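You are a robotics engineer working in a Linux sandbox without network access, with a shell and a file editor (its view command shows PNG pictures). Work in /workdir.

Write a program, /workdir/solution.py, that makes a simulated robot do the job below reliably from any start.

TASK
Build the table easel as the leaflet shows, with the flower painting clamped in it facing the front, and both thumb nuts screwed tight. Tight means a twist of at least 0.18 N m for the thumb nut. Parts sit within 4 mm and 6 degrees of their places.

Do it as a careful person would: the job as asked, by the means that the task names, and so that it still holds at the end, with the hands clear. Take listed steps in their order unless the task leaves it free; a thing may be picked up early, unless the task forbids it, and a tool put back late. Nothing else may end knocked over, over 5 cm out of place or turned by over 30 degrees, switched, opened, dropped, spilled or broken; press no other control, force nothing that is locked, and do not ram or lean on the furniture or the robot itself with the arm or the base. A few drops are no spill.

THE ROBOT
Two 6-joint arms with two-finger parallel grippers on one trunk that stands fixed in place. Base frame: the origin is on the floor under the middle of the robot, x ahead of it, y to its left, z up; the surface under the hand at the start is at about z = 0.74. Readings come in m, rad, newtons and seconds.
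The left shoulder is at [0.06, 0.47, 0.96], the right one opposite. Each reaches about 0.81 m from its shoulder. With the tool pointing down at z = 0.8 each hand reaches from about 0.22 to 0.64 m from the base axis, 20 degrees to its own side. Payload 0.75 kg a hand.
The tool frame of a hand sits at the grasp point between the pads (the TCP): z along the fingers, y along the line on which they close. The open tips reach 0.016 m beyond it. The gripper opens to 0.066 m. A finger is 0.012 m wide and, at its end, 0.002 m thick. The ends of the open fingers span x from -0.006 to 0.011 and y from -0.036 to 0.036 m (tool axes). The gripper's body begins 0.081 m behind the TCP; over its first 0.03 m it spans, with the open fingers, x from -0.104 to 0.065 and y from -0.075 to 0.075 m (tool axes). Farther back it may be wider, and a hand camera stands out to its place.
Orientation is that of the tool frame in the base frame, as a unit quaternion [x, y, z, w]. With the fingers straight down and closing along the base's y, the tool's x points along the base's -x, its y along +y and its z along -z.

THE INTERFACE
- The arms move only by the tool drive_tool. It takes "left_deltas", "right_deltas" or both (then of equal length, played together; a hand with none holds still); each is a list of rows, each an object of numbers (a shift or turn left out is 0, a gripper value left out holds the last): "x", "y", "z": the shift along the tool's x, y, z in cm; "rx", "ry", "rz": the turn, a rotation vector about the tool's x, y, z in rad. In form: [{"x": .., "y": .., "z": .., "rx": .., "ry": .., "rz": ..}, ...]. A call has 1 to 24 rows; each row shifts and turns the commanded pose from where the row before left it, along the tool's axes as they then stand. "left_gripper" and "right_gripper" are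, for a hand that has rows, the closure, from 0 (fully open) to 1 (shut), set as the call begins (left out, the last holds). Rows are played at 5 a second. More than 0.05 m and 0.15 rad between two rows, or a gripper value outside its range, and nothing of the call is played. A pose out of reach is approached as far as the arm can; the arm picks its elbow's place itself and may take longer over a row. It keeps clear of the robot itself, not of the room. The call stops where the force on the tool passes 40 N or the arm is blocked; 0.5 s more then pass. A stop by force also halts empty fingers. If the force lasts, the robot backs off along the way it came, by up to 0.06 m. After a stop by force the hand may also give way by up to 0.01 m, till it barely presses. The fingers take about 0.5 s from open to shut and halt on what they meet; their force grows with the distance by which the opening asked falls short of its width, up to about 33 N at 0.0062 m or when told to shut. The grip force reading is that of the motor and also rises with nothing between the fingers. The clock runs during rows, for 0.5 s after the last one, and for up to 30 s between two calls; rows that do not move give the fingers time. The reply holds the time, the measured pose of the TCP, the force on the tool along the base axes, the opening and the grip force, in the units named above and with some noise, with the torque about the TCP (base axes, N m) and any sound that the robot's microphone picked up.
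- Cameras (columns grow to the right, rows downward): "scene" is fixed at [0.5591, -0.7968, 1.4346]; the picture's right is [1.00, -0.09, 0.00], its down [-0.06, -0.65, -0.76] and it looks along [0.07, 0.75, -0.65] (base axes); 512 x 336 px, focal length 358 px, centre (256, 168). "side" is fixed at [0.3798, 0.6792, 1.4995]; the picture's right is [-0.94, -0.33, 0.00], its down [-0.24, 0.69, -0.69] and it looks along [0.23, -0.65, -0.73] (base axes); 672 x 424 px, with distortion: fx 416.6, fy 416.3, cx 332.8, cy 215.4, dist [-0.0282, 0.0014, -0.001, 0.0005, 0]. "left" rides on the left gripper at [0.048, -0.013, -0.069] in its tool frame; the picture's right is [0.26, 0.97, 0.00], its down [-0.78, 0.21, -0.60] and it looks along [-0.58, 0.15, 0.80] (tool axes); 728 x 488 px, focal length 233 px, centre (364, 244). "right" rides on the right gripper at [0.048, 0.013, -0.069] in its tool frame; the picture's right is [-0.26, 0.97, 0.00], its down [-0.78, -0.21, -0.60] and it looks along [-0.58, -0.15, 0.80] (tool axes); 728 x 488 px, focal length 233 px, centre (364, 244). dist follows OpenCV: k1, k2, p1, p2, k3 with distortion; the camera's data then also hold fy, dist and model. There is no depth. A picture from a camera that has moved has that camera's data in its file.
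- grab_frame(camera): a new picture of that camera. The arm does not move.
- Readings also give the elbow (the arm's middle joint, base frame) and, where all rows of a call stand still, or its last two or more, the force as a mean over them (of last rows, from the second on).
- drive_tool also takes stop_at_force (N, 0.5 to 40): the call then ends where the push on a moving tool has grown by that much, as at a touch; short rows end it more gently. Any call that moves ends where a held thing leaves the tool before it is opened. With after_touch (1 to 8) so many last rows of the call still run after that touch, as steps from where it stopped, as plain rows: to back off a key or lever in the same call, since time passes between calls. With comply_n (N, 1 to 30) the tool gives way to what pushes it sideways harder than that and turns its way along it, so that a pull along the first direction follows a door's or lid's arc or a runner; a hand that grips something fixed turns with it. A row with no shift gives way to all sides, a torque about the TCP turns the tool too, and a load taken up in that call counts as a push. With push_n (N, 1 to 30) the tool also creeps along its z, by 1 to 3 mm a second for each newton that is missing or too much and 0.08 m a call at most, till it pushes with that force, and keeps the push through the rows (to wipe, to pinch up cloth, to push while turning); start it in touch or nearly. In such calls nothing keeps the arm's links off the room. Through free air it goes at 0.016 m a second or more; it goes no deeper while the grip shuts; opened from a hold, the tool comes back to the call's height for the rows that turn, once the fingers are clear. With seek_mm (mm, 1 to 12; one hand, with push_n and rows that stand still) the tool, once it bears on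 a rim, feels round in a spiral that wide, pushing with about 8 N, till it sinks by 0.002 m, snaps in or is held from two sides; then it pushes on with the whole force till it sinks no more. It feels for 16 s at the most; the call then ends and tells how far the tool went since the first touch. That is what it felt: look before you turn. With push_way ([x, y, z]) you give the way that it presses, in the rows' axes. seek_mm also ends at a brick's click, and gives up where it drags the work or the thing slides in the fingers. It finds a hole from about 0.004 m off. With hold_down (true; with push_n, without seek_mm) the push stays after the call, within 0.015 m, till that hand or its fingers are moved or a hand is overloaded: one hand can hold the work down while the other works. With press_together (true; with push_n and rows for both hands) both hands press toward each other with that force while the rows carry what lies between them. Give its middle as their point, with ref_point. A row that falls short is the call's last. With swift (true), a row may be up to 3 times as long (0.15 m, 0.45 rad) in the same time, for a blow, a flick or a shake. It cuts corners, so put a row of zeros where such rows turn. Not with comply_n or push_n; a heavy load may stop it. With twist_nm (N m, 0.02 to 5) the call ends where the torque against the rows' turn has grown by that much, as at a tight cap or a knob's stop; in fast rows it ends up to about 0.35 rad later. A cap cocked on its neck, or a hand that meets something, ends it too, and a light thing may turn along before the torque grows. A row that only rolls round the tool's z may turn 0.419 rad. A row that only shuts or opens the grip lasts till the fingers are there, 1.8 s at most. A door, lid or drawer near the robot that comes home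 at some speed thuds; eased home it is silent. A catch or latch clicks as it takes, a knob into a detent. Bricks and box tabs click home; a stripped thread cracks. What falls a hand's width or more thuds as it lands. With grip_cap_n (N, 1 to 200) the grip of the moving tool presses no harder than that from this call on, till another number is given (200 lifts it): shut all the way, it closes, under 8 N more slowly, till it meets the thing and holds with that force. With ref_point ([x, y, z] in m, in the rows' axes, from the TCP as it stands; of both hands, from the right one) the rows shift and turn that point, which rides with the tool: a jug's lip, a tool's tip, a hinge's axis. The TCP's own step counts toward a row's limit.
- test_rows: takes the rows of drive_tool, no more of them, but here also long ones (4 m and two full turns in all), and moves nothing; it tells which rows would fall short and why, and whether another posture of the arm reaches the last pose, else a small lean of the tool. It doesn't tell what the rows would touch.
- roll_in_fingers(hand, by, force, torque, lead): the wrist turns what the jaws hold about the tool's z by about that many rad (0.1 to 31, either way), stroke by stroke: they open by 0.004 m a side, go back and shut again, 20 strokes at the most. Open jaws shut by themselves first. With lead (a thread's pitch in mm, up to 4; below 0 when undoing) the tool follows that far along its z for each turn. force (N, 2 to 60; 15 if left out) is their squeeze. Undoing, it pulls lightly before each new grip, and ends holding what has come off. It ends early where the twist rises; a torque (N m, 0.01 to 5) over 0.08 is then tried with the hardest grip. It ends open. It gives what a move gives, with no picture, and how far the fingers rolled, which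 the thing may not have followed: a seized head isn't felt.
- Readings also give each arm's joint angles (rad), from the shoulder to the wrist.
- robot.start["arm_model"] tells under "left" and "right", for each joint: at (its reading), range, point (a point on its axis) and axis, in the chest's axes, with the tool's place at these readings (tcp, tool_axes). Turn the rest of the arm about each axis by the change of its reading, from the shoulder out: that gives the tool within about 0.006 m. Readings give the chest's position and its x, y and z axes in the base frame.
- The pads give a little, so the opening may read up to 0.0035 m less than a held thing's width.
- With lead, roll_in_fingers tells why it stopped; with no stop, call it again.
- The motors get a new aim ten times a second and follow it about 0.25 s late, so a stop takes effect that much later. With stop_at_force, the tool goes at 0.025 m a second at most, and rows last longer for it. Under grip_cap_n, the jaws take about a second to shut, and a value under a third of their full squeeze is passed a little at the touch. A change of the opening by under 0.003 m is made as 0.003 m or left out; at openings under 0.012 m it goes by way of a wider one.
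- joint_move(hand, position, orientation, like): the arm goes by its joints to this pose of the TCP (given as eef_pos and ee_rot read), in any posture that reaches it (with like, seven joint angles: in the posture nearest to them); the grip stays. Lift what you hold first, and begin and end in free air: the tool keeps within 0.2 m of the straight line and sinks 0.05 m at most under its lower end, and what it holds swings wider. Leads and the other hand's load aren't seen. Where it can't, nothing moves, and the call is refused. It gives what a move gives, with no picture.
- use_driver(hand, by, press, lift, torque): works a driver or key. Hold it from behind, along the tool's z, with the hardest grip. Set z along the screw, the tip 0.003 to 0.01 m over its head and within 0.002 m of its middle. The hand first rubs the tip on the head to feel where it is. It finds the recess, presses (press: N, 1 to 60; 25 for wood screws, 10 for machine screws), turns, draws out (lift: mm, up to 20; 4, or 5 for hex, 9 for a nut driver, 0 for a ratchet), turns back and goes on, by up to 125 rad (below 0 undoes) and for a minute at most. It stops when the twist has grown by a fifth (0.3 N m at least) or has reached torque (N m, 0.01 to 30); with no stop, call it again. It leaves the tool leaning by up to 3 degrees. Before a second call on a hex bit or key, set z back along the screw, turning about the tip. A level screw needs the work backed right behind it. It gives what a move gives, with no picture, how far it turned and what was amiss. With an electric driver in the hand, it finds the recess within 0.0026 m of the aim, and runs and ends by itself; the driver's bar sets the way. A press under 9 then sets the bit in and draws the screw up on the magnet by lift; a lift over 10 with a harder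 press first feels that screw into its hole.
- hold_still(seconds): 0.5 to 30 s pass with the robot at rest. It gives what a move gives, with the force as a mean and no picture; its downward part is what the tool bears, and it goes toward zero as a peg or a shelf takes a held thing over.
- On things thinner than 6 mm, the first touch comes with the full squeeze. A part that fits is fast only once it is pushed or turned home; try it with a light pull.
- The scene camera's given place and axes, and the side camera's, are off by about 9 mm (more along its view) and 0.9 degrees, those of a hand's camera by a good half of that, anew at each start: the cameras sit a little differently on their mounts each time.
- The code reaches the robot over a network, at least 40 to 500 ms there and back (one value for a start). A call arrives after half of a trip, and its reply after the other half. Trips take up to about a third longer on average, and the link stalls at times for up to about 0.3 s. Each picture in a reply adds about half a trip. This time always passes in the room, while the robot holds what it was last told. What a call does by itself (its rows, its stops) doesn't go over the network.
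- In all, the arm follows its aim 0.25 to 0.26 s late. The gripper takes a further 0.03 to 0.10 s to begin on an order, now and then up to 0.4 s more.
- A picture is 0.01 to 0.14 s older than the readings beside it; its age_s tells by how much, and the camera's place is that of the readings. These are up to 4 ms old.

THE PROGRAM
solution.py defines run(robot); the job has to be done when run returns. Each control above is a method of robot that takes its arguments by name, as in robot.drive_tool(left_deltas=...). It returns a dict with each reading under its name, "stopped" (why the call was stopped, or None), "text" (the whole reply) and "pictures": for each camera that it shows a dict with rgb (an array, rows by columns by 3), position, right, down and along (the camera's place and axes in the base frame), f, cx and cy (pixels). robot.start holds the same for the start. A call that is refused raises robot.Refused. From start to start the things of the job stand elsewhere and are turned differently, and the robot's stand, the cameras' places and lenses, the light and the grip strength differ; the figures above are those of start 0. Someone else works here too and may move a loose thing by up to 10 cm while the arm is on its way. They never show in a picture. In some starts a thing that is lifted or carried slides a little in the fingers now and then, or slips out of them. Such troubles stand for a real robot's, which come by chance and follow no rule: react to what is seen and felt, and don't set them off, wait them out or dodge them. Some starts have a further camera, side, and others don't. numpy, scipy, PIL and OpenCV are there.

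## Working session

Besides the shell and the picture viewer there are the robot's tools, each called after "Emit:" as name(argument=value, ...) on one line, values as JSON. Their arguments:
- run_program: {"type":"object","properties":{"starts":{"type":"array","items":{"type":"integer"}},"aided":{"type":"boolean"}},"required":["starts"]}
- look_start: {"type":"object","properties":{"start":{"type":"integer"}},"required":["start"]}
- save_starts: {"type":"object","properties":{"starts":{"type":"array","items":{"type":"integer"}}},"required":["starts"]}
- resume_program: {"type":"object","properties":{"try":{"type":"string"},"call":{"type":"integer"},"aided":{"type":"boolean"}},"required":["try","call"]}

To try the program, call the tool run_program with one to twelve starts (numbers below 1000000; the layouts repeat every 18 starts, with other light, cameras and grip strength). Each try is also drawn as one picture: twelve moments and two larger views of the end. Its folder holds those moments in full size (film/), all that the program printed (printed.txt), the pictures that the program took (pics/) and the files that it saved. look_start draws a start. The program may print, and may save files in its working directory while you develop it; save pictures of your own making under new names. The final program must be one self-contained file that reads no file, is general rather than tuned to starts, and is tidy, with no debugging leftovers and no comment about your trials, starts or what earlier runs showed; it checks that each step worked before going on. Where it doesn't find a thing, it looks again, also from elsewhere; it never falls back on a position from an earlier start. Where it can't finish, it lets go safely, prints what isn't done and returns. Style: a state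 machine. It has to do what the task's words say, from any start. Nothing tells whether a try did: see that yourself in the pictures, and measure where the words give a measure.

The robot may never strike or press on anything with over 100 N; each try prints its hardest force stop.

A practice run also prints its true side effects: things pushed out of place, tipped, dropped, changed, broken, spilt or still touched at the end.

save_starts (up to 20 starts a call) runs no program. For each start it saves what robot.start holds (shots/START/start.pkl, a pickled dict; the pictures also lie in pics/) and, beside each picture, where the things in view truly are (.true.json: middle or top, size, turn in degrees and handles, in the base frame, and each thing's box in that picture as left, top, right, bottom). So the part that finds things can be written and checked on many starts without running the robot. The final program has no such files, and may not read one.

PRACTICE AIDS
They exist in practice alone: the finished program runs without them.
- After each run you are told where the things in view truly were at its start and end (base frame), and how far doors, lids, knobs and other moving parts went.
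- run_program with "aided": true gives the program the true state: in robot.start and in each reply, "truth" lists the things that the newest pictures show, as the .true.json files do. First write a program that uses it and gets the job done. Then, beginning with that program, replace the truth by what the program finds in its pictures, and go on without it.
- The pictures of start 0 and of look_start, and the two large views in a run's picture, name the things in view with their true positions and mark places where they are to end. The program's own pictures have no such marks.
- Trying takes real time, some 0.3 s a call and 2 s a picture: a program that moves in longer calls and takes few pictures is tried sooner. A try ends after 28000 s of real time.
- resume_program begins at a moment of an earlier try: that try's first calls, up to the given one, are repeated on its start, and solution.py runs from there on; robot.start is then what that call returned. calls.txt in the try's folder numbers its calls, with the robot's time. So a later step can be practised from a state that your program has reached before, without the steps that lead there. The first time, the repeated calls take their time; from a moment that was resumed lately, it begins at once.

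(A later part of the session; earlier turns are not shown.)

```bash
cd /workdir && cat src/a_geom.py src/b_shapes.py src/c_kin.py src/d_vision.py
```

```text
from copy import copy
from functools import cached_property
from itertools import islice

import cv2
import numpy as np
from scipy.optimize import least_squares
from scipy.spatial import ConvexHull
from scipy.spatial.distance import cdist
from scipy.spatial.transform import Rotation

MM = 1e-3
DEG = np.pi / 180
X, Y, Z = np.eye(3)


# ---------------------------------------------------------------- geometry

def unit(v):
    v = np.asarray(v, float)
    return v / np.maximum(np.linalg.norm(v, axis=-1, keepdims=True), 1e-12)


def norm(v):
    return float(np.linalg.norm(v))


def rot(w):
    return cv2.Rodrigues(np.asarray(w, float))[0]


def rotvec(R):
    return Rotation.from_matrix(R).as_rotvec()


def pose(p=(0, 0, 0), R=np.eye(3)):
    T = np.eye(4)
    T[:3, :3], T[:3, 3] = R, p
    return T


def turn(axis, angle):
    return pose(R=rot(np.asarray(axis, float) * angle))


def inv(T):
    return pose(-T[:3, :3].T @ T[:3, 3], T[:3, :3].T)


def apply(T, points):
    return np.asarray(points, float) @ T[:3, :3].T + T[:3, 3]


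def shifted(T, d):
    """T moved by d, given in the outer frame."""
    return pose(T[:3, 3] + d, T[:3, :3])


def nudged(T, d):
    """T moved by d[:3] and turned about its own origin by d[3:], in the outer frame."""
    return pose(T[:3, 3] + d[:3], rot(d[3:]) @ T[:3, :3])


def gap(A, B):
    """The nudge that takes B to A."""
    return np.r_[A[:3, 3] - B[:3, 3], rotvec(A[:3, :3] @ B[:3, :3].T)]


def heading(v):
    return float(np.arctan2(v[1], v[0]))


def wrap(a):
    return (a + np.pi) % (2 * np.pi) - np.pi


# ---------------------------------------------------------------- solids

WOOD, BOARD, TABLE, BLACK, RED, STEEL, HOLE, WHITE, KNOB, UNKNOWN = range(10)
COLOURS = np.array([[205, 162, 112], [80, 59, 45], [120, 120, 120], [40, 38, 36], [185, 50, 52], [140, 133, 128],
                    [45, 31, 20], [260, 245, 235], [66, 64, 65], [140, 135, 130]], float)


class Solid:
    """A convex piece of one material, from its corners in mm."""

    def __init__(self, corners, material, lines=True):
        v = np.asarray(corners, float) * MM
        eq = ConvexHull(v).equations
        planes = eq[np.unique(np.round(eq, 5), axis=0, return_index=True)[1]]
        on = np.abs(v @ planes[:, :3].T + planes[:, 3]) < 1e-6
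        self.corners, self.planes, self.material, self.edges = v, planes, material, []
        for a in range(len(v) if lines else 0):
            for b in range(a):
                both = np.flatnonzero(on[a] & on[b])
                if len(both) == 2:
                    self.edges.append((v[a], v[b], planes[both[0], :3], planes[both[1], :3]))


def box(x, y, z, material=WOOD):
    return Solid([(a, b, c) for a in x for b in y for c in z], material)


def stack(levels, material=WOOD):
    """A bar along z from rows of (z, half x, half y)."""
    return Solid([(a * hx, b * hy, z) for z, hx, hy in levels for a in (-1, 1) for b in (-1, 1)], material)


def rod(levels, material, at=(0, 0), axis=2, sides=20):
    """A round piece from rows of (place along the axis, radius)."""
    a = np.arange(sides) * 2 * np.pi / sides
    rings = [np.c_[at[0] + r * np.cos(a), at[1] + r * np.sin(a), np.full(sides, h)] for h, r in levels]
    return Solid(np.roll(np.vstack(rings), axis + 1, axis=1), material)


class Shape:
    """A union of solids, with points along its edges."""

    def __init__(self, solids, step=1.0 * MM):
        self.solids = solids
        self.planes = np.vstack([s.planes for s in solids])
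        sizes = [len(s.planes) for s in solids]
        self.first = np.cumsum([0] + sizes[:-1])
        self.owner = np.repeat(np.arange(len(solids)), sizes)
        self.material = np.array([s.material for s in solids])
        self.corners = np.vstack([s.corners for s in solids])
        self.low, self.high = self.corners.min(0), self.corners.max(0)
        self.edges = np.array([e for s in solids for e in s.edges]).reshape(-1, 4, 3)
        counts = np.ceil(np.linalg.norm(self.edges[:, 1] - self.edges[:, 0], axis=1) / step).astype(int)
        self.edge = np.repeat(np.arange(len(counts)), counts)
        self.share = np.concatenate([(np.arange(n) + 0.5) / n for n in counts] + [[]])
        e = self.edges[self.edge]
        self.points = e[:, 0] + self.share[:, None] * (e[:, 1] - e[:, 0])
        self.steps = (e[:, 1] - e[:, 0]) / counts[self.edge, None]
        self.normals = e[:, 2:]
        self.smooth = np.sum(e[:, 2] * e[:, 3], axis=1) > 0.9
        self.hull = self.points[np.unique(np.round(self.points / (10 * MM)), axis=0, return_index=True)[1]]

    def cast(self, origin, rays):
        """For each ray: how far it goes, and the normal and material that it meets."""
        far, normal, material = np.full(len(rays), np.inf), np.zeros((len(rays), 3)), np.zeros(len(rays), int)
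        safe = np.where(np.abs(rays) < 1e-9, 1e-9, rays)
        a, b = (self.low - origin) / safe, (self.high - origin) / safe
        near = np.flatnonzero(np.maximum(np.minimum(a, b).max(1), 0) <= np.maximum(a, b).min(1))
        if len(near):
            slope = rays[near] @ self.planes[:, :3].T
            slope[np.abs(slope) < 1e-9] = 1e-9
            t = -(self.planes[:, :3] @ origin + self.planes[:, 3]) / slope
            entering = np.where(slope < 0, t, -np.inf)
            enter = np.maximum.reduceat(entering, self.first, axis=1)
            leave = np.minimum.reduceat(np.where(slope > 0, t, np.inf), self.first, axis=1)
            enter[(enter > leave) | (enter < 0)] = np.inf
            solid = enter.argmin(1)
            face = np.where(self.owner == solid[:, None], entering, -np.inf).argmax(1)
            far[near], normal[near], material[near] = enter.min(1), self.planes[face, :3], self.material[solid]
        return far, normal, material

    def distance(self, points):
        """A lower bound of each point's distance, below 0 inside."""
        d = points @ self.planes[:, :3].T + self.planes[:, 3]
        return np.maximum.reduceat(d, self.first, axis=1).min(1)


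class Body:
    """A shape at a pose; T is None while nobody knows where it is."""

    def __init__(self, name, shape, T=None):
        self.name, self.shape, self.T = name, shape, T

    def middle(self):
        return apply(self.T, (self.shape.low + self.shape.high) / 2)

    def corners(self):
        return apply(self.T, self.shape.corners)


# ---------------------------------------------------------------- an arm's kinematics

def about(axis, angle):
    """Rotation matrices about a coordinate axis for an array of angles."""
    i, j = (axis + 1) % 3, (axis + 2) % 3
    R = np.zeros(np.shape(angle) + (3, 3))
    R[..., axis, axis] = 1
    R[..., i, i] = R[..., j, j] = np.cos(angle)
    R[..., j, i] = np.sin(angle)
    R[..., i, j] = -np.sin(angle)
    return R


class Chain:
    """Waist, shoulder, elbow, forearm roll, wrist pitch and wrist roll, as the robot's arm model gives them."""

    USED = [0, 1, 3, 4, 5, 6]

    def __init__(self, model, chest):
        at, limits, point, axis = (np.array(model[k])[self.USED] for k in ('at', 'range', 'point', 'axis'))
        tool = np.array(model['tool_axes']).T
        upper, fore = point[2] - point[1], point[4] - point[2]
        self.shoulder = point[1] + chest
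        self.upper, self.fore, self.hand = norm(upper), norm(fore), norm(model['tcp'] - point[4])
        self.sign = np.sign([axis[0, 2], 1, 1, axis[3] @ fore, 1, axis[5] @ tool[:, 2]])
        self.low, self.high = np.sort(limits * self.sign[:, None]).T + np.outer([1, -1], [5, 1.5, 2, 9, 6, 7]) * DEG
        self.low[2], self.low[4] = 0.5, 12 * DEG
        self.crook = np.arctan2(upper[:2] @ unit(fore[:2]), upper[2]) - at[1]
        self.flange = np.eye(3)
        self.flange = np.round(self.tool(at * self.sign)[:3, :3].T @ tool)

    def joints(self, q):
        """The places of the elbow and the wrist, and the forearm's axes."""
        waist = about(2, q[..., 0])
        forearm = waist @ about(1, q[..., 1] + q[..., 2])
        elbow = self.shoulder + self.upper * (waist @ about(1, q[..., 1] + self.crook))[..., 2]
        return elbow, elbow + self.fore * forearm[..., 2], forearm

    def tool(self, q):
        _, wrist, forearm = self.joints(q)
        T = np.zeros(q.shape[:-1] + (4, 4))
        T[..., :3, :3] = forearm @ about(2, q[..., 3]) @ about(1, q[..., 4]) @ about(2, q[..., 5]) @ self.flange
        T[..., :3, 3], T[..., 3, 3] = wrist + self.hand * T[..., :3, 2], 1
        return T

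    def jacobian(self, q, point):
        """How a point that rides on the tool shifts and turns with each joint."""
        elbow, wrist, forearm = self.joints(q)
        axes = np.array([Z, forearm[:, 1], forearm[:, 1], forearm[:, 2], forearm @ about(2, q[3])[:, 1],
                         self.tool(q)[:3, 2]])
        centres = np.array([self.shoulder, self.shoulder, elbow, wrist, wrist, wrist])
        return np.vstack([np.cross(axes, point - centres).T, axes.T])

    def solve(self, T):
        """Joint angles for tool poses, and how far inside their limits they lie (below 0: out of reach)."""
        w = T[..., :3, 3] - self.hand * T[..., :3, 2] - self.shoulder
        span = np.linalg.norm(w, axis=-1)
        cosine = (span ** 2 - self.upper ** 2 - self.fore ** 2) / (2 * self.upper * self.fore)
        bend = np.arccos(np.clip(cosine, -1, 1))
        lean = np.arctan2(np.hypot(w[..., 0], w[..., 1]), w[..., 2])
        lean = lean - np.arctan2(self.fore * np.sin(bend), self.upper + self.fore * np.cos(bend))
        waist = np.arctan2(w[..., 1], w[..., 0])
        R = about(1, -lean - bend) @ about(2, -waist) @ T[..., :3, :3] @ self.flange.T
        q = np.stack([waist, lean - self.crook, bend + self.crook, np.arctan2(R[..., 1, 2], R[..., 0, 2]),
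                      np.arccos(np.clip(R[..., 2, 2], -1, 1)), np.arctan2(R[..., 2, 1], -R[..., 2, 0])], axis=-1)
        return q, np.minimum(q - self.low, self.high - q).min(-1)


# ---------------------------------------------------------------- pictures

TABLE_Z = 0.74
MIX = np.array([[1 / 3, 1 / 3, 1 / 3], [0.9, 0, -0.9], [0.6, -1.2, 0.6]], np.float32)
UNITS = np.array([MM] * 3 + [DEG] * 3)


def camera_pose(picture):
    axes = np.column_stack([picture['right'], picture['down'], picture['along']])
    return pose(picture['position'], Rotation.from_matrix(axes).as_matrix())


class View:
    """A picture with its camera's pose T (x right, y down, z along) and what rides in front of that camera."""

    def __init__(self, picture, T, gain):
        self.rgb, self.T, self.gain = picture['rgb'], T, gain
        self.f, self.centre = picture['f'], np.array([picture['cx'] - 0.5, picture['cy'] - 0.5])
        self.size = np.array(self.rgb.shape[1::-1])
        self.riders, self.others = [], []

    def colours(self):
        return self.rgb.astype(np.float32) * self.gain.astype(np.float32)

    @cached_property
    def image(self):
        return cv2.transform(self.colours(), MIX)

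    def grippers(self):
        return [Body(b.name, b.shape, self.T @ b.T) for b in self.riders] + self.others

    def project(self, points):
        c = apply(inv(self.T), points)
        return c[..., :2] / np.maximum(c[..., 2:], 1e-4) * self.f + self.centre, c[..., 2]

    def rays(self, pixels):
        return unit(np.c_[(pixels - self.centre) / self.f, np.ones(len(pixels))]) @ self.T[:3, :3].T

    def inside(self, pixels, margin=3):
        return np.all((pixels > margin) & (pixels < self.size - 1 - margin), axis=-1)


def sample(image, pixels):
    p = pixels.astype(np.float32)
    return cv2.remap(image, p[..., 0], p[..., 1], cv2.INTER_LINEAR, borderMode=cv2.BORDER_REPLICATE)


def cast(bodies, origin, rays):
    """Cast rays at bodies and the table: distance, expected colour, material, number of the body."""
    down = rays[:, 2] < -1e-3
    far = np.where(down, (TABLE_Z - 4 * MM - origin[2]) / np.where(down, rays[:, 2], -1), np.inf)
    material, up = np.where(far < 0.6, TABLE, UNKNOWN), np.ones(len(rays))
    which = np.full(len(rays), -1)
    for number, body in enumerate(bodies):
        t, n, m = body.shape.cast(apply(inv(body.T), origin), rays @ body.T[:3, :3])
        hit = t < far
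        far[hit], material[hit], up[hit], which[hit] = t[hit], m[hit], n[hit] @ body.T[2, :3], number
    shade = np.interp(up, [-1, 0, 1], [0.35, 0.6, 1.0])
    return far, (COLOURS[material] * shade[:, None]) @ MIX.T, material, which


class Outline:
    """Points on the edges of one body that should show in a view, with the change of colour across them."""

    def __init__(self, view, body, world, spacing=3.0, most=200, clear=1.6):
        shape, eye, bodies = body.shape, view.T[:3, 3], world + view.grippers()
        places = apply(body.T, shape.points)
        pixel, depth = view.project(places)
        along = view.project(apply(body.T, shape.points + shape.steps))[0] - pixel
        facing = np.einsum('nij,nj->ni', shape.normals, apply(inv(body.T), eye) - shape.points) > 0
        keep = (depth > 0.02) & view.inside(pixel) & np.where(shape.smooth, facing.sum(1) == 1, facing.any(1))
        run = np.cumsum(np.linalg.norm(along, axis=1) * keep)
        i = np.flatnonzero(keep & (np.diff(np.floor(run / max(spacing, run[-1] / (4 * most))), prepend=0) > 0))
        i = i[cast(bodies, eye, view.rays(pixel[i]))[0] > np.linalg.norm(places[i] - eye, axis=1) - 0.7 * MM]
        normal = unit(along[i]) @ np.array([[0, 1], [-1, 0]])
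        beside = pixel[i] + np.array([-clear, -0.15, 0.15, clear])[:, None, None] * normal
        _, colour, material, _ = cast(bodies, eye, view.rays(beside.reshape(-1, 2)))
        colour, material = colour.reshape(4, -1, 3), material.reshape(4, -1)
        change = colour[2] - colour[1]
        stray = np.linalg.norm(colour[0] - colour[1], axis=1) + np.linalg.norm(colour[3] - colour[2], axis=1)
        size = np.linalg.norm(change, axis=1)
        vague = np.isin(material[1:3], (TABLE, UNKNOWN, STEEL)).any(0) & np.isin(material[1:3], (WOOD, RED)).any(0)
        change[vague, 0] *= 0.3
        good = np.flatnonzero((size > 22) & (stray < 0.7 * size))
        good = good[np.unique(np.linspace(0, len(good) - 1, min(most, len(good))).astype(int))]
        self.view, self.body, self.points = view, body, shape.points[i[good]]
        self.normal, self.change = normal[good], change[good]

    def __len__(self):
        return len(self.points)

    def match(self, reach):
        """Look up to reach pixels across each edge for it; sets target and strength."""
        pixel = self.view.project(apply(self.body.T, self.points))[0]
        offsets = np.arange(-np.ceil(reach) - 2, np.ceil(reach) + 2.1, 0.5)
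        along = self.normal @ np.array([[0, 1], [-1, 0]])
        line = pixel[:, None] + offsets[:, None] * self.normal[:, None]
        profile = sum(sample(self.view.image, line + k * along[:, None]) for k in (-1, 0, 1)) / 3
        slope = (profile[:, 4:] - profile[:, :-4] + profile[:, 3:-1] - profile[:, 1:-3]) / 1.5
        offsets = offsets[2:-2]
        size = np.linalg.norm(self.change, axis=1)
        response = np.einsum('nkc,nc->nk', slope, self.change / size[:, None])
        peak = (response[:, 1:-1] >= response[:, :-2]) & (response[:, 1:-1] > response[:, 2:])
        fair = response[:, 1:-1] > 0.45 * np.linalg.norm(slope[:, 1:-1], axis=2)
        worth = np.minimum(response[:, 1:-1], 0.7 * size[:, None]) * np.exp(-0.7 * (offsets[1:-1] / reach) ** 2)
        worth = worth * (peak & fair)
        k, rows = worth.argmax(1) + 1, np.arange(len(pixel))
        a, b, c = (response[rows, k + d] for d in (-1, 0, 1))
        offset = offsets[k] + 0.25 * np.clip((a - c) / np.minimum(a - 2 * b + c, -1e-6), -1, 1)
        self.target = pixel + offset[:, None] * self.normal
        self.strength = np.clip(b / 25, 0.3, 1) * ((worth.max(1) > 0) & (b > np.maximum(6, 0.1 * size)))

    def misfit(self):
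        """Distances from the targets in pixels, the points, and the distances' slopes by the points' places."""
        places = apply(self.body.T, self.points)
        c = apply(inv(self.view.T), places)
        z = np.maximum(c[:, 2:], 1e-3)
        r = np.sum((c[:, :2] / z * self.view.f + self.view.centre - self.target) * self.normal, axis=1)
        g = np.c_[self.normal, -np.sum(self.normal * c[:, :2], axis=1) / z[:, 0]] * self.view.f / z
        return r, places, g @ self.view.T[:3, :3].T


class Slack:
    """Bodies or views that may move as one, by about sigma (mm, degrees) along and about the axes of a frame."""

    def __init__(self, members, sigma, frame=None):
        self.members, self.sigma = members, np.repeat(sigma, 6 // len(sigma)) * UNITS
        self.frame = members[0].T if frame is None else frame
        self.places = [inv(self.frame) @ m.T for m in members]
        self.x, self.certainty = np.zeros(6), np.diag(self.sigma ** -2.0)

    def move(self, x):
        self.x = x
        for member, place in zip(self.members, self.places):
            member.T = self.frame @ pose(x[:3], rot(x[3:])) @ place

    def slopes(self, places, gradients):
        axes = self.frame[:3, :3]
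        return np.c_[gradients @ axes, np.cross(places - apply(self.frame, self.x[:3]), gradients) @ axes]


def fit(views, bodies, slacks, world, reaches=(7, 5, 3, 2)):
    """Use the slack till the bodies' edges lie on the pictures' edges. Gives each body's (share found, points)."""
    prior = np.concatenate([s.sigma for s in slacks]) ** -2.0
    for reach in reaches:
        outlines = [o for o in (Outline(v, b, world) for v in views for b in bodies) if len(o) > 2]
        for o in outlines:
            o.match(reach)
        for _ in range(4):
            x = np.concatenate([s.x for s in slacks])
            H, g = np.diag(prior), prior * x
            for o in outlines:
                r, places, gradients = o.misfit()
                sides = [(o.body in s.members) - (o.view in s.members) for s in slacks]
                J = np.hstack([side * s.slopes(places, gradients) if side else np.zeros((len(r), 6))
                               for side, s in zip(sides, slacks)])
                weighted = J.T * (o.strength / (1 + (r / (0.25 * reach)) ** 2))
                H, g = H + weighted @ J, g + weighted @ r
            for s, new in zip(slacks, (x - np.linalg.solve(H, g)).reshape(-1, 6)):
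                s.move(new)
    spread = np.linalg.inv(H)
    for k, s in enumerate(slacks):
        s.spread = spread[6 * k:6 * k + 6, 6 * k:6 * k + 6]
    hits = {b: np.concatenate([[]] + [(np.abs(o.misfit()[0]) < 1) & (o.strength > 0) for o in outlines if o.body is b])
            for b in bodies}
    return {b: (h.sum() / (len(h) + 3), len(h)) for b, h in hits.items()}


def hunt(views, slack, world, blurs=(4.0, 2.5, 1.5), tries=1500):
    """A wide random search within the slack for the place where the edges show best."""
    dice, spread = np.random.default_rng(0), 1.0
    for blur in blurs:
        outlines = [o for o in (Outline(v, b, world, 5.0, 50) for v in views for b in slack.members) if len(o) > 2]
        xs = slack.x + dice.normal(size=(tries, 6)) * slack.sigma * spread * np.linspace(0, 1.3, tries)[:, None] ** 0.4
        turns, score = Rotation.from_rotvec(xs[:, 3:]).as_matrix(), np.zeros(tries)
        for o in outlines:
            local = apply(slack.places[slack.members.index(o.body)], o.points)
            pixels = o.view.project(apply(slack.frame, local @ turns.transpose(0, 2, 1) + xs[:, None, :3]))[0]
            image, step = cv2.GaussianBlur(o.view.image, (0, 0), blur), o.normal * blur
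            response = np.sum((sample(image, pixels + step) - sample(image, pixels - step)) * o.change, axis=2)
            score += np.clip(response / (0.45 * np.sum(o.change ** 2, axis=1)), -0.3, 1).sum(1)
        count = sum(map(len, outlines))
        slack.move(xs[np.argmax(score / (count + 1) - 0.004 * np.sum((xs / slack.sigma) ** 2, axis=1))])
        spread *= 0.4
    return score.max() / (count + 5)
```

```bash
cd /workdir && cat src/e_arm.py src/f_parts.py
```

```text
# ---------------------------------------------------------------- the arms

class Trouble(Exception):
    """A step did not work; the text says what was seen."""


def finger_shape(side):
    tip = [(x, y, 15.95) for x in (-1.23, 8.54) for y in (-0.08, 1.8)]
    wedge = tip + [(-17.8, 4.5, -30), (-17.8, 14, -30), (17.7, 3.6, -30), (17.7, 21.9, -30)]
    root = [(x, y, z) for z, xs, ys in ((-22, (-15, 17), (2.5, 21)), (-36, (-21, 31), (3, 27)),
                                        (-58, (-27, 37), (3, 29)), (-76, (-20, 28), (0, 28))) for x in xs for y in ys]
    return Shape([Solid(np.array(wedge) * [1, side, 1], BLACK), Solid(np.array(root) * [1, side, 1], BLACK, False)])


def balls(*groups):
    """Rows of (x, y, z, radius) in metres from groups of (xs, ys, zs, radius) in mm."""
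    return np.array([(x, y, z, r) for xs, ys, zs, r in groups for x in xs for y in ys for z in zs]) * MM


FINGERS = {side: finger_shape(side) for side in (-1, 1)}
HOUSING = Shape([Solid([(a, b, c) for a in x for b in y for c in z], BLACK, False) for x, y, z in (
    ((-20, 27), (-75, 75), (-100, -76)), ((-36, 25), (-30, 30), (-230, -100)), ((-106, -20), (-22, 22), (-130, -88)),
    ((27, 65), (-26, 26), (-88, -70)))])
FINGER_BALLS = balls(((-0.5, 3.7, 8), (1.2,), (14.6,), 1.4), ((-2, 3.5, 8.5), (2.8,), (9,), 2.3),
                     ((-3.5, 3, 8.5), (4.7,), (1,), 3.4), ((-6, 2, 9), (7,), (-8,), 4.8),
                     ((-8, 1, 10), (9.5,), (-19,), 6.4), ((-11, 2, 15), (13,), (-31,), 9),
                     ((-13, 5, 23), (15,), (-46,), 12), ((-13, 5, 22), (15,), (-64,), 13))
HOUSING_BALLS = balls(((-7, 14), (-62, -37, -12, 12, 37, 62), (-88,), 15), ((-8,), (-15, 15), (-117,), 28),
                      ((-86, -60), (-6, 6), (-109,), 24), ((36, 54), (-15, 15), (-79,), 13),
                      ((0,), (0,), (-160, -200), 42))
FURNITURE = [Body('the robot', Shape([box((-300, 205), (-650, 650), (0, 840))]), np.eye(4))]
JERK = np.array([0.07, 0.09, 0.11, 0.13, 0.12, 0.14]) * DEG
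SUBSETS = [np.flatnonzero([n >> j & 1 for j in range(6)]) for n in range(1, 64)]
FULL_OPENING = 66 * MM


class Lead:
    """How far the aim must lead the joints so that they move, learnt on the way by a Kalman filter.

    The state is the skew between the commanded and the read frame, the sag under weight, the play, and a local rest.
    """

    SKEW, SAG, PLAY, LOCAL = slice(0, 6), slice(6, 12), slice(12, 18), slice(18, 24)

    def __init__(self, chain, q):
        self.chain = chain
        play = np.array([0.26, 0.64, 0.38, 0.14, 0.13, 0.28])
        self.x = np.r_[np.zeros(6), 0, 1.3, 1.2, 5, 3, 0, play, np.zeros(6)] * DEG
        self.doubt = np.diag(np.r_[np.zeros(6), 0, 0.3, 0.5, 1.5, 2, 0, 0.04 + 0.1 * play, np.zeros(6)] * DEG) ** 2
        self.restart(q)
        self.learn(q, np.zeros(6), -self.joints(q, 0), np.full(6, True), 0.6 * self.x[self.PLAY])

    def restart(self, q):
        """The aim has been set anew to about where the tool is."""
        self.centre, self.x[self.SKEW] = pose(self.chain.tool(q)[:3, 3]), 0
        self.doubt[self.SKEW] = self.doubt[:, self.SKEW] = 0
        self.doubt[self.SKEW, self.SKEW] = np.diag(np.repeat([7, 1], 3) * UNITS) ** 2

    def levers(self, q):
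        elbow, wrist, _ = self.chain.joints(q)
        middles = (wrist + self.chain.tool(q)[:3, 3]) / 2, (elbow + wrist) / 2, (self.chain.shoulder + elbow) / 2
        masses = [1, 1, 1, 1, 1, 1], [0, 0.7, 0.7, 0, 0, 0], [0, 0.8, 0, 0, 0, 0]
        return sum(self.chain.jacobian(q, middle)[2] * mass for middle, mass in zip(middles, masses))

    def joints(self, q, way):
        return self.levers(q) * self.x[self.SAG] + way * self.x[self.PLAY] + self.x[self.LOCAL]

    def aim(self, q, way):
        return nudged(self.centre, self.x[self.SKEW]) @ inv(self.centre) @ self.chain.tool(q + self.joints(q, way))

    def age(self, travel):
        keep = np.ones(24)
        keep[self.LOCAL] = np.exp(-travel / 0.6)
        noise = np.r_[np.repeat([0.1, 0.01], 3) * UNITS, np.zeros(12),
                      np.sqrt(0.04 ** 2 + 0.15 ** 2 * (1 - keep[self.LOCAL] ** 2)) * DEG]
        self.x, self.doubt = self.x * keep, self.doubt * np.outer(keep, keep) + np.diag(noise ** 2)

    def learn(self, q, way, short, which, noise=JERK):
        """Some joints, on their way, stopped short of q."""
        H = np.c_[np.linalg.inv(self.chain.jacobian(q, self.centre[:3, 3])), np.diag(self.levers(q)), np.diag(way),
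                  np.eye(6)][which]
        gain = self.doubt @ H.T @ np.linalg.inv(H @ self.doubt @ H.T + np.diag(1.3 * noise[which]) ** 2)
        self.x, self.doubt = self.x + gain @ short[which], self.doubt - gain @ H @ self.doubt


class Arm:
    """One arm in true joint angles q: the readings plus the offsets that calibration finds."""

    def __init__(self, side, robot, world):
        start = robot.start
        self.side, self.robot, self.world, self.other = side, robot, world, None
        self.chain = Chain(start['arm_model'][side], np.array(start['chest position']))
        self.offset, self.gain = np.zeros(6), np.ones(3)
        self.given_mount = self.mount = inv(self.read_pose(start)) @ camera_pose(start['pictures'][side])
        self.lens = View(start['pictures'][side], np.eye(4), self.gain)
        self.held = self.grip = self.span = None
        self.claim = []  # joint angles that this arm is about to pass through
        self.read(start)
        self.aim, self.asked = self.read_pose(start), self.opening
        self.lead = Lead(self.chain, self.reading)

    def read_pose(self, reply):
        return pose(reply[self.side + '_eef_pos'], Rotation.from_quat(reply[self.side + '_ee_rot']).as_matrix())

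    def read(self, reply):
        self.reading = self.chain.solve(self.read_pose(reply))[0]
        self.opening = reply[self.side + '_opening']
        self.force, self.torque = (np.array(reply[self.side + k]) for k in ('_wrist_force', '_wrist_torque'))
        if self.held:
            self.held.T = self.T @ self.grip

    @property
    def q(self):
        return self.reading + self.offset

    @property
    def T(self):
        return self.chain.tool(self.q)

    def hold(self, body):
        self.span = self.span if body is self.held else self.opening
        self.held, self.grip = body, body and inv(self.T) @ body.T

    def gripper(self, T):
        fingers = [Body('finger', FINGERS[s], T @ pose(s * Y * self.opening / 2)) for s in (-1, 1)]
        return fingers + [Body('housing', HOUSING, T)]

    def view(self):
        picture = self.robot.grab_frame(camera=self.side)['pictures'][self.side]
        self.reading = self.chain.solve(camera_pose(picture) @ inv(self.given_mount))[0]
        if self.held:
            self.held.T = self.T @ self.grip
        view = View(picture, self.T @ self.mount, self.gain)
        view.riders, view.others = self.gripper(inv(self.mount))[:2], self.other.gripper(self.other.T)
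        view.reading, view.arm = self.reading, self
        return view

    # ---- moving

    def send(self, aims, **options):
        """Play poses as rows. Says whether all were played."""
        rows = []
        for T in aims:
            step = inv(self.aim) @ T
            shift, spin = step[:3, 3], rotvec(step[:3, :3])
            count = int(max(norm(shift) / 0.048, norm(spin) / 0.145)) + 1
            for k in range(count):
                row = np.r_[100 * shift @ rot(spin * k / count), spin] / count
                rows.append(dict(zip(('x', 'y', 'z', 'rx', 'ry', 'rz'), map(float, row))))
            self.aim = T
        options[self.side + '_gripper'] = float(np.clip(1 - self.asked / FULL_OPENING, 0, 1))
        for k in range(0, len(rows), 24):
            reply = self.robot.drive_tool(**{self.side + '_deltas': rows[k:k + 24]}, **options)
            self.read(reply)
            self.other.read(reply)
            self.halt = reply['stopped'] or next((key for key in reply if 'out of reach' in key), None)
            if self.halt:
                self.aim = self.read_pose(reply)
                self.lead.restart(self.reading)
            if self.held and self.opening < self.span - 5 * MM:
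                raise Trouble(f'the {self.held.name} has left the fingers')
            if self.halt:
                return False
        return True

    def follow(self, path, free=True, **options):
        """Go through joint angles, a row each, and end with the aim eased back into the play."""
        path = np.vstack([self.q, path]) - self.offset
        steps = np.diff(path, axis=0)
        ways = np.where(np.abs(steps) > 1e-5, np.sign(steps), 0)
        self.lead.age(np.abs(steps).sum(0).max())
        aims = [self.lead.aim(q, way) for q, way in zip(path[1:], ways)]
        if not self.send(aims + aims[-1:] * min(len(aims), 2) + [self.lead.aim(path[-1], ways[-1] / 2)], **options):
            return False
        if free:
            short, last = path[-1] - self.reading, steps[-2:].sum(0)
            steady = (ways[-1] != 0) & ((last * ways[-1] > 0.3 * DEG) | (len(steps) == 1))
            stuck = (short * ways[-1] > 0.7 * np.abs(last)) * ways[-1] * 0.1 * DEG
            self.lead.learn(path[-1], ways[-1], np.clip(short + stuck, -1.5 * DEG, 1.5 * DEG), steady)
        return True

    def straight(self, A, B, step=10 * MM, pivot=None):
        """Joint angles along the straight way from pose A to pose B, or None where some are out of reach."""
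        frame = pose(A[:3, 3] if pivot is None else pivot)
        d = gap(B @ inv(A) @ frame, frame)
        count = int(max(norm(d[:3]) / step, norm(d[3:]) * 0.15 / step)) + 1
        path, margin = self.chain.solve(np.array([nudged(frame, d * k / count) @ inv(frame) @ A
                                                  for k in range(count + 1)]))
        fair = margin[1:].min() > min(margin[0], 0) - 0.06 and np.abs(np.diff(path, axis=0)).max() < 1.0
        return path[1:] if fair else None

    def slide(self, goal, step=10 * MM, free=True, pivot=None, **options):
        path = self.straight(self.T, goal, step, pivot)
        if path is None:
            raise Trouble(f'the {self.side} arm cannot reach along a straight way')
        return self.follow(path, free, **options)

    def settle(self, goal, within=(1.0, 1.0), frame=None, tries=6, free=True):
        """Bring the tool to goal, judged at a frame that rides on it, moving only the joints that help."""
        frame = goal if frame is None else frame
        weigh = np.kron(np.eye(2), frame[:3, :3].T) / (np.repeat(within, 6 // len(within)) * UNITS)[:, None]
        for left in range(tries, -1, -1):
            now = self.T @ inv(goal) @ frame
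            error = weigh @ gap(frame, now)
            if norm(error) < 1 or not left:
                return norm(error) < 1
            J, best = weigh @ self.chain.jacobian(self.q, now[:3, 3]), (np.inf, None)
            for joints in SUBSETS:
                A, step = J[:, joints], np.zeros(6)
                step[joints] = np.linalg.solve(A.T @ A + np.eye(len(joints)) * 30, A.T @ error)
                cost = norm(error - J @ step) ** 2 + 0.5 * np.sum((A * JERK[joints]) ** 2)
                if cost < best[0] and np.abs(step[joints]).min() > 0.03 * DEG:
                    best = cost, step
            if best[1] is None or not self.follow([self.q + best[1]], free):
                return False

    def set_jaws(self, opening, rows=3, **options):
        self.asked = opening
        return self.send([self.aim] * rows, **options)

    # ---- keeping clear

    def bulk(self, Q, opening=None, load=True):
        """Balls that fill the hand, the forearm and the load at joint angles Q: centres, radii."""
        half = (self.opening if opening is None else opening) / 2
        parts = [HOUSING_BALLS] + [(FINGER_BALLS + [0, half, 0, 0]) * [1, s, 1, 1] for s in (-1, 1)]
        if self.held and load:
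            points = apply(self.grip, self.held.shape.hull)
            parts.append(np.c_[points, np.full(len(points), 1 * MM)])
        parts, T = np.vstack(parts), self.chain.tool(Q)
        elbow, wrist, _ = self.chain.joints(Q)
        forearm = wrist[:, None] + np.linspace(0.15, 1, 7)[:, None] * (elbow - wrist)[:, None]
        hand = parts[:, :3] @ T[:, :3, :3].transpose(0, 2, 1) + T[:, None, :3, 3]
        return np.concatenate([hand, forearm], axis=1), np.r_[parts[:, 3], np.full(7, 38 * MM)]

    def clearance(self, Q, opening=None, ignore=(), load=True, other=True, enough=30 * MM):
        """For each row of joint angles the least distance to anything known, up to enough."""
        centres, radii = self.bulk(np.atleast_2d(Q), opening, load)
        radii = np.broadcast_to(radii, centres.shape[:2])
        least = np.minimum(centres[..., 2] - radii - TABLE_Z, enough)
        for body in self.world.known() + FURNITURE:
            if body is not self.held and body not in ignore:
                local = apply(inv(body.T), centres)
                near = np.maximum(body.shape.low - local, local - body.shape.high).max(-1) - radii < least
                least[near] = np.minimum(least[near], body.shape.distance(local[near]) - radii[near])
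        if other:
            theirs, sizes = self.other.bulk(np.array([self.other.q, *self.other.claim]), load=False)
            theirs, sizes = np.vstack(theirs[:, sizes > 4 * MM]), np.tile(sizes[sizes > 4 * MM], len(theirs))
            near = np.maximum(theirs.min(0) - centres, centres - theirs.max(0)).max(-1) < 0.13
            apart = (cdist(centres[near], theirs) - sizes).min(1) - radii[near]
            least[near] = np.minimum(least[near], apart - 10 * MM)
        return least.min(1)

    def between(self, a, b, step):
        """Joint angles from a to b (b included), so close that nothing on the hand moves over step at a time."""
        count = int(norm((b - a) * [0.6, 0.6, 0.45, 0.25, 0.28, 0.14]) / step) + 1
        return a + np.linspace(0, 1, count + 1)[1:, None] * (b - a)

    def route(self, goal, room=18 * MM):
        """Corners of a way in joint angles that keeps room from everything but near its ends, or None."""
        start, dice = self.q, np.random.default_rng(1)
        ends = np.array([start, goal])
        tight, places = np.minimum(self.clearance(ends) - 1 * MM, room), self.chain.tool(ends)

        def free(a, b):
            Q = self.between(a, b, 12 * MM)
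            away = cdist(self.chain.tool(Q)[:, :3, 3], places[:, :3, 3])
            return np.all(self.clearance(Q, enough=room) >= np.minimum((tight + 0.15 * away).min(1), room) - 1e-6)

        if free(start, goal):
            return [goal]
        trees = [[[start]], [[goal]]]
        for attempt in range(160):
            mine, theirs = trees[attempt % 2], trees[1 - attempt % 2]
            way = mine[0 if attempt < 12 else dice.integers(len(mine))]
            T = self.chain.tool(way[-1])
            inward = unit((self.chain.shoulder - T[:3, 3]) * [1, 1, 0])
            weights = dice.random(3) ** 2 if attempt > 3 else np.array([1, 0.3 * (attempt // 2), 0.3])
            shift = (0.04 + 0.14 * dice.random()) * unit(weights @ [Z, -T[:3, 2], inward])
            q, margin = self.chain.solve(nudged(T, np.r_[shift, dice.normal(size=3) * 0.004 * attempt]))
            if attempt > 20 and dice.random() < 0.4:
                q, margin = way[-1] + dice.random() * (theirs[0][0] - way[-1]) * (dice.random(6) < 0.5), 1
            if margin > 0 and free(way[-1], q):
                mine.append(way + [q])
                for rest in sorted(theirs, key=lambda w: norm(w[-1] - q))[:3]:
                    if free(q, rest[-1]):
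                        corners = (mine[-1] + rest[::-1])[::1 if attempt % 2 == 0 else -1]
                        for k in range(len(corners) - 2, 0, -1):
                            if free(corners[k - 1], corners[k + 1]):
                                del corners[k]
                        return corners[1:]
        return None

    def travel(self, goal, corners=None):
        """Go to joint angles by a free way, easing in and out at its corners."""
        corners = corners or self.route(goal)
        if corners is None:
            raise Trouble(f'the {self.side} arm finds no free way')
        path = []
        for a, b in zip([self.q] + corners, corners):
            count = len(self.between(a, b, (22 if self.held else 32) * MM)) + 2
            speed = np.minimum(np.minimum(np.arange(count) + 1, count - np.arange(count)), 3)
            path.extend(a + (np.cumsum(speed) / speed.sum())[:, None] * (b - a))
        if not self.follow(path):
            raise Trouble(f'the {self.side} arm was stopped on its way: {self.halt}')


# ---------------------------------------------------------------- the kit (mm; x to the back, y to the left, z up)

SPAN = 60  # from the easel's middle to each upright


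def slotted(x, half_length, z, hole, middle=0):
    """A bar along y with a rectangular hole for each upright."""
    near, far = max(x[0], middle - hole[0]), middle + hole[0]
    inner, outer = SPAN - hole[1], SPAN + hole[1]
    sides = [box(part, (-half_length, half_length), z) for part in ((x[0], near), (far, x[1])) if part[0] < part[1]]
    return sides + [box((near, far), y, z) for y in ((-half_length, -outer), (-inner, inner), (outer, half_length))]


BASE = Shape([box((-75, 65), (-100, 100), (0, 21))] + slotted((-20, 20), 100, (21, 51), (7.15, 11.15)))
UPRIGHT = Shape([stack([(0, 5.2, 9.2), (3, 7, 11), (225.3, 7, 11), (232, 3.6, 7.5)]),
                 rod([(232, 2.8), (253.5, 2.8), (255, 1.6)], STEEL),
                 rod([(-7.02, 2.9), (7.02, 2.9)], HOLE, (0, 67), axis=0)])
PIN = Shape([rod([(0, 1.8), (1, 2.6), (18, 2.6)], STEEL), rod([(18, 6.5), (33, 6.5), (34, 5.7)], RED)], 0.5 * MM)
LEDGE = Shape(slotted((-33, 18), 105, (0, 14), (7.45, 11.45)) + slotted((-6, 18), 105, (14, 26), (7.45, 11.45))
              + [box((-33, -24.5), (-105, 105), (14, 26))])
PAINTING = Shape([box((-7.5, 7.5), (-85, 85), (0, 120), WHITE)])
CLAMP = Shape(slotted((-33, 18), 83, (6, 18), (7.4, 11.4)) + slotted((-5.8, 18), 83, (0, 6), (7.4, 11.4))
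              + [box((-33, -28.2), (-83, 83), (0, 6))])
RAIL = Shape([box((-11, 11), (-83, 83), (0, 14))]
             + [rod([(-0.02, 3.3), (14.02, 3.3)], HOLE, (0, s * SPAN)) for s in (-1, 1)])
NUT = Shape([rod([(0, 7), (6, 7)], KNOB), rod([(6, 14.2), (15.5, 14.2), (17, 13)], KNOB)], 0.5 * MM)
UPRIGHT_BOARD = Shape([box((-100, 100), (-140, 140), (0, 8), BOARD), box((-85, -45), (25, 135), (8, 28))]
                      + [box((-15, 95), (y - 5, y + 5), (8, 16)) for y in (-70, 90)])
RAIL_BOARD = Shape([box((-122, 122), (-115, 115), (0, 8), BOARD)]
                   + [box((x - 4, x + 4), (y - 8, y + 8), (8, 26)) for x in (92.5, 117.5) for y in (-60, 60)])
IN_HOLDER = pose(np.array([105, 0, 8]) * MM)  # the painting on the rail board

FLAT, ON_FRONT, ON_SIDE, OVERTURNED = np.eye(4), turn(Y, np.pi / 2), turn(X, np.pi / 2), turn(Y, np.pi)


def spins(count):
    return [turn(Z, 2 * np.pi * k / count) for k in range(count)]


def grips(points, closing, width, cost=lambda point: 0):
    return [(point, closing, width, cost(point)) for point in points]


class Part(Body):
    """A thing of the job: what it looks like, how it can lie, where it can be held and which turns leave it alike."""

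    def __init__(self, name, shape, material, rests, grips=(), alike=spins(1), way=0):
        super().__init__(name, shape)
        self.material, self.rests, self.grips, self.alike = material, rests, grips, np.array(alike)
        self.halves = 1 if shape is RAIL else 2
        self.way, self.built = way * MM, False


class World:
    def __init__(self):
        self.base = Part('base', BASE, WOOD, [FLAT], grips([(0, y, 38) for y in (-84, -35, 0, 35, 84)], X, 40))
        self.boards = [Part('upright board', UPRIGHT_BOARD, BOARD, [FLAT]),
                       Part('rail board', RAIL_BOARD, BOARD, [FLAT])]
        along = [(0, 0, z) for z in (110, 130, 150, 170)]
        holds = grips(along, Y, 22, lambda p: abs(p[2] - 120) / 50) + grips(along, X, 14, lambda p: abs(p[2] - 120) / 50)
        self.uprights = [Part('upright', UPRIGHT, WOOD, [ON_FRONT, ON_SIDE], holds, spins(2), 30) for _ in range(2)]
        holds = grips([(0, 0, 27)], Y, 13)
        self.pins = [Part('stop pin', PIN, RED, [FLAT, ON_FRONT], holds, spins(36), 18) for _ in range(2)]
        holds = grips([(-7.5, y, 14) for y in (-92, -84, 0, 84, 92)], X, 51, lambda p: abs(p[1]) / 50)
        self.ledge = Part('ledge', LEDGE, WOOD, [FLAT], holds, way=181.5)
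        holds = grips([(0, y, z) for y, z in ((0, 105), (25, 105), (-25, 105), (78, 105), (-78, 105))], X, 15,
                      lambda p: abs(p[1]) / 50)
        self.painting = Part('painting', PAINTING, WHITE, [FLAT], holds, way=12)
        holds = grips([(-7.5, y, 11) for y in range(-75, 76, 15)], X, 51, lambda p: abs(p[1]) / 50)
        self.clamp = Part('clamp', CLAMP, WOOD, [FLAT], holds, way=53.5)
        holds = grips([(0, y, 10) for y in range(-75, 76, 15)], X, 22, lambda p: abs(p[1]) / 80)
        self.rail = Part('head rail', RAIL, WOOD, [FLAT], holds, spins(2), 23)
        holds = grips([(0, 0, 11)], Y, 28.4)
        self.nuts = [Part('thumb nut', NUT, KNOB, [FLAT], holds, spins(36), 9) for _ in range(2)]
        self.parts = [self.base, *self.boards, self.painting, self.ledge, self.clamp, *self.uprights, self.rail,
                      *self.pins, *self.nuts]

    def easel(self):
        return [self.base] + [p for p in self.parts if p.built]

    def known(self):
        return [p for p in self.parts if p.T is not None]

    def floor(self, points, but):
        """The height of what lies under some points."""
        above = points.mean(0) + 10 * Z
        below = [p for p in self.known() if p is not but and p.T[2, 3] < TABLE_Z + 0.04]
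        return max(TABLE_Z, above[2] - cast(below, above, unit(points - above))[0].min())

    def lay(self, part, xy, R):
        """Set a part's pose to rest, turned by R, with its middle over xy."""
        part.T = pose(R=R)
        part.T = shifted(part.T, np.r_[xy, 0] - part.middle())
        long = np.linalg.svd(part.shape.corners - part.shape.corners.mean(0))[2][0]
        line = part.middle() + np.linspace(-0.4, 0.4, 41)[:, None] * (R @ long) * np.ptp(part.shape.corners @ long)
        floor = TABLE_Z if part is self.base or part in self.boards else self.floor(line, part)
        part.T = shifted(part.T, Z * (floor - part.corners()[:, 2].min()))

    def between_uprights(self, height):
        """The frame midway between the uprights, so many mm above their feet."""
        a, b = sorted((apply(u.T, Z * height * MM) for u in self.uprights), key=lambda p: p @ self.base.T[:3, 1])
        y = unit(b - a)
        x = unit(np.cross(y, sum(u.T[:3, 2] for u in self.uprights)))
        return pose((a + b) / 2, np.column_stack([x, y, np.cross(x, y)]))

    def upright_at(self, side):
        """The pose of the built upright on one side (1 left, -1 right), with its x to the back."""
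        T = max((u.T for u in self.uprights if u.built), key=lambda T: side * T[:3, 3] @ self.base.T[:3, 1])
        return T @ turn(Z, np.pi * (T[:3, 0] @ self.base.T[:3, 0] < 0))

    def place(self, part, side, out=0.0):
        """A part's pose when it is still out (in m) short of home on its way in."""
        if part in self.uprights:
            return self.base.T @ pose(np.array([0, side * SPAN, 21]) * MM + Z * out)
        if part in self.pins:
            return self.upright_at(side) @ pose(np.array([11, 0, 67]) * MM - X * out, about(1, -np.pi / 2))
        if part in self.nuts:
            return self.upright_at(side) @ pose(Z * (246 * MM + out))
        if part is self.painting:
            return self.ledge.T @ pose(np.array([-15.75, 0, 14]) * MM + Z * out)
        return self.between_uprights({self.ledge: 73.5, self.clamp: 201.5, self.rail: 232}[part] + out / MM)
```

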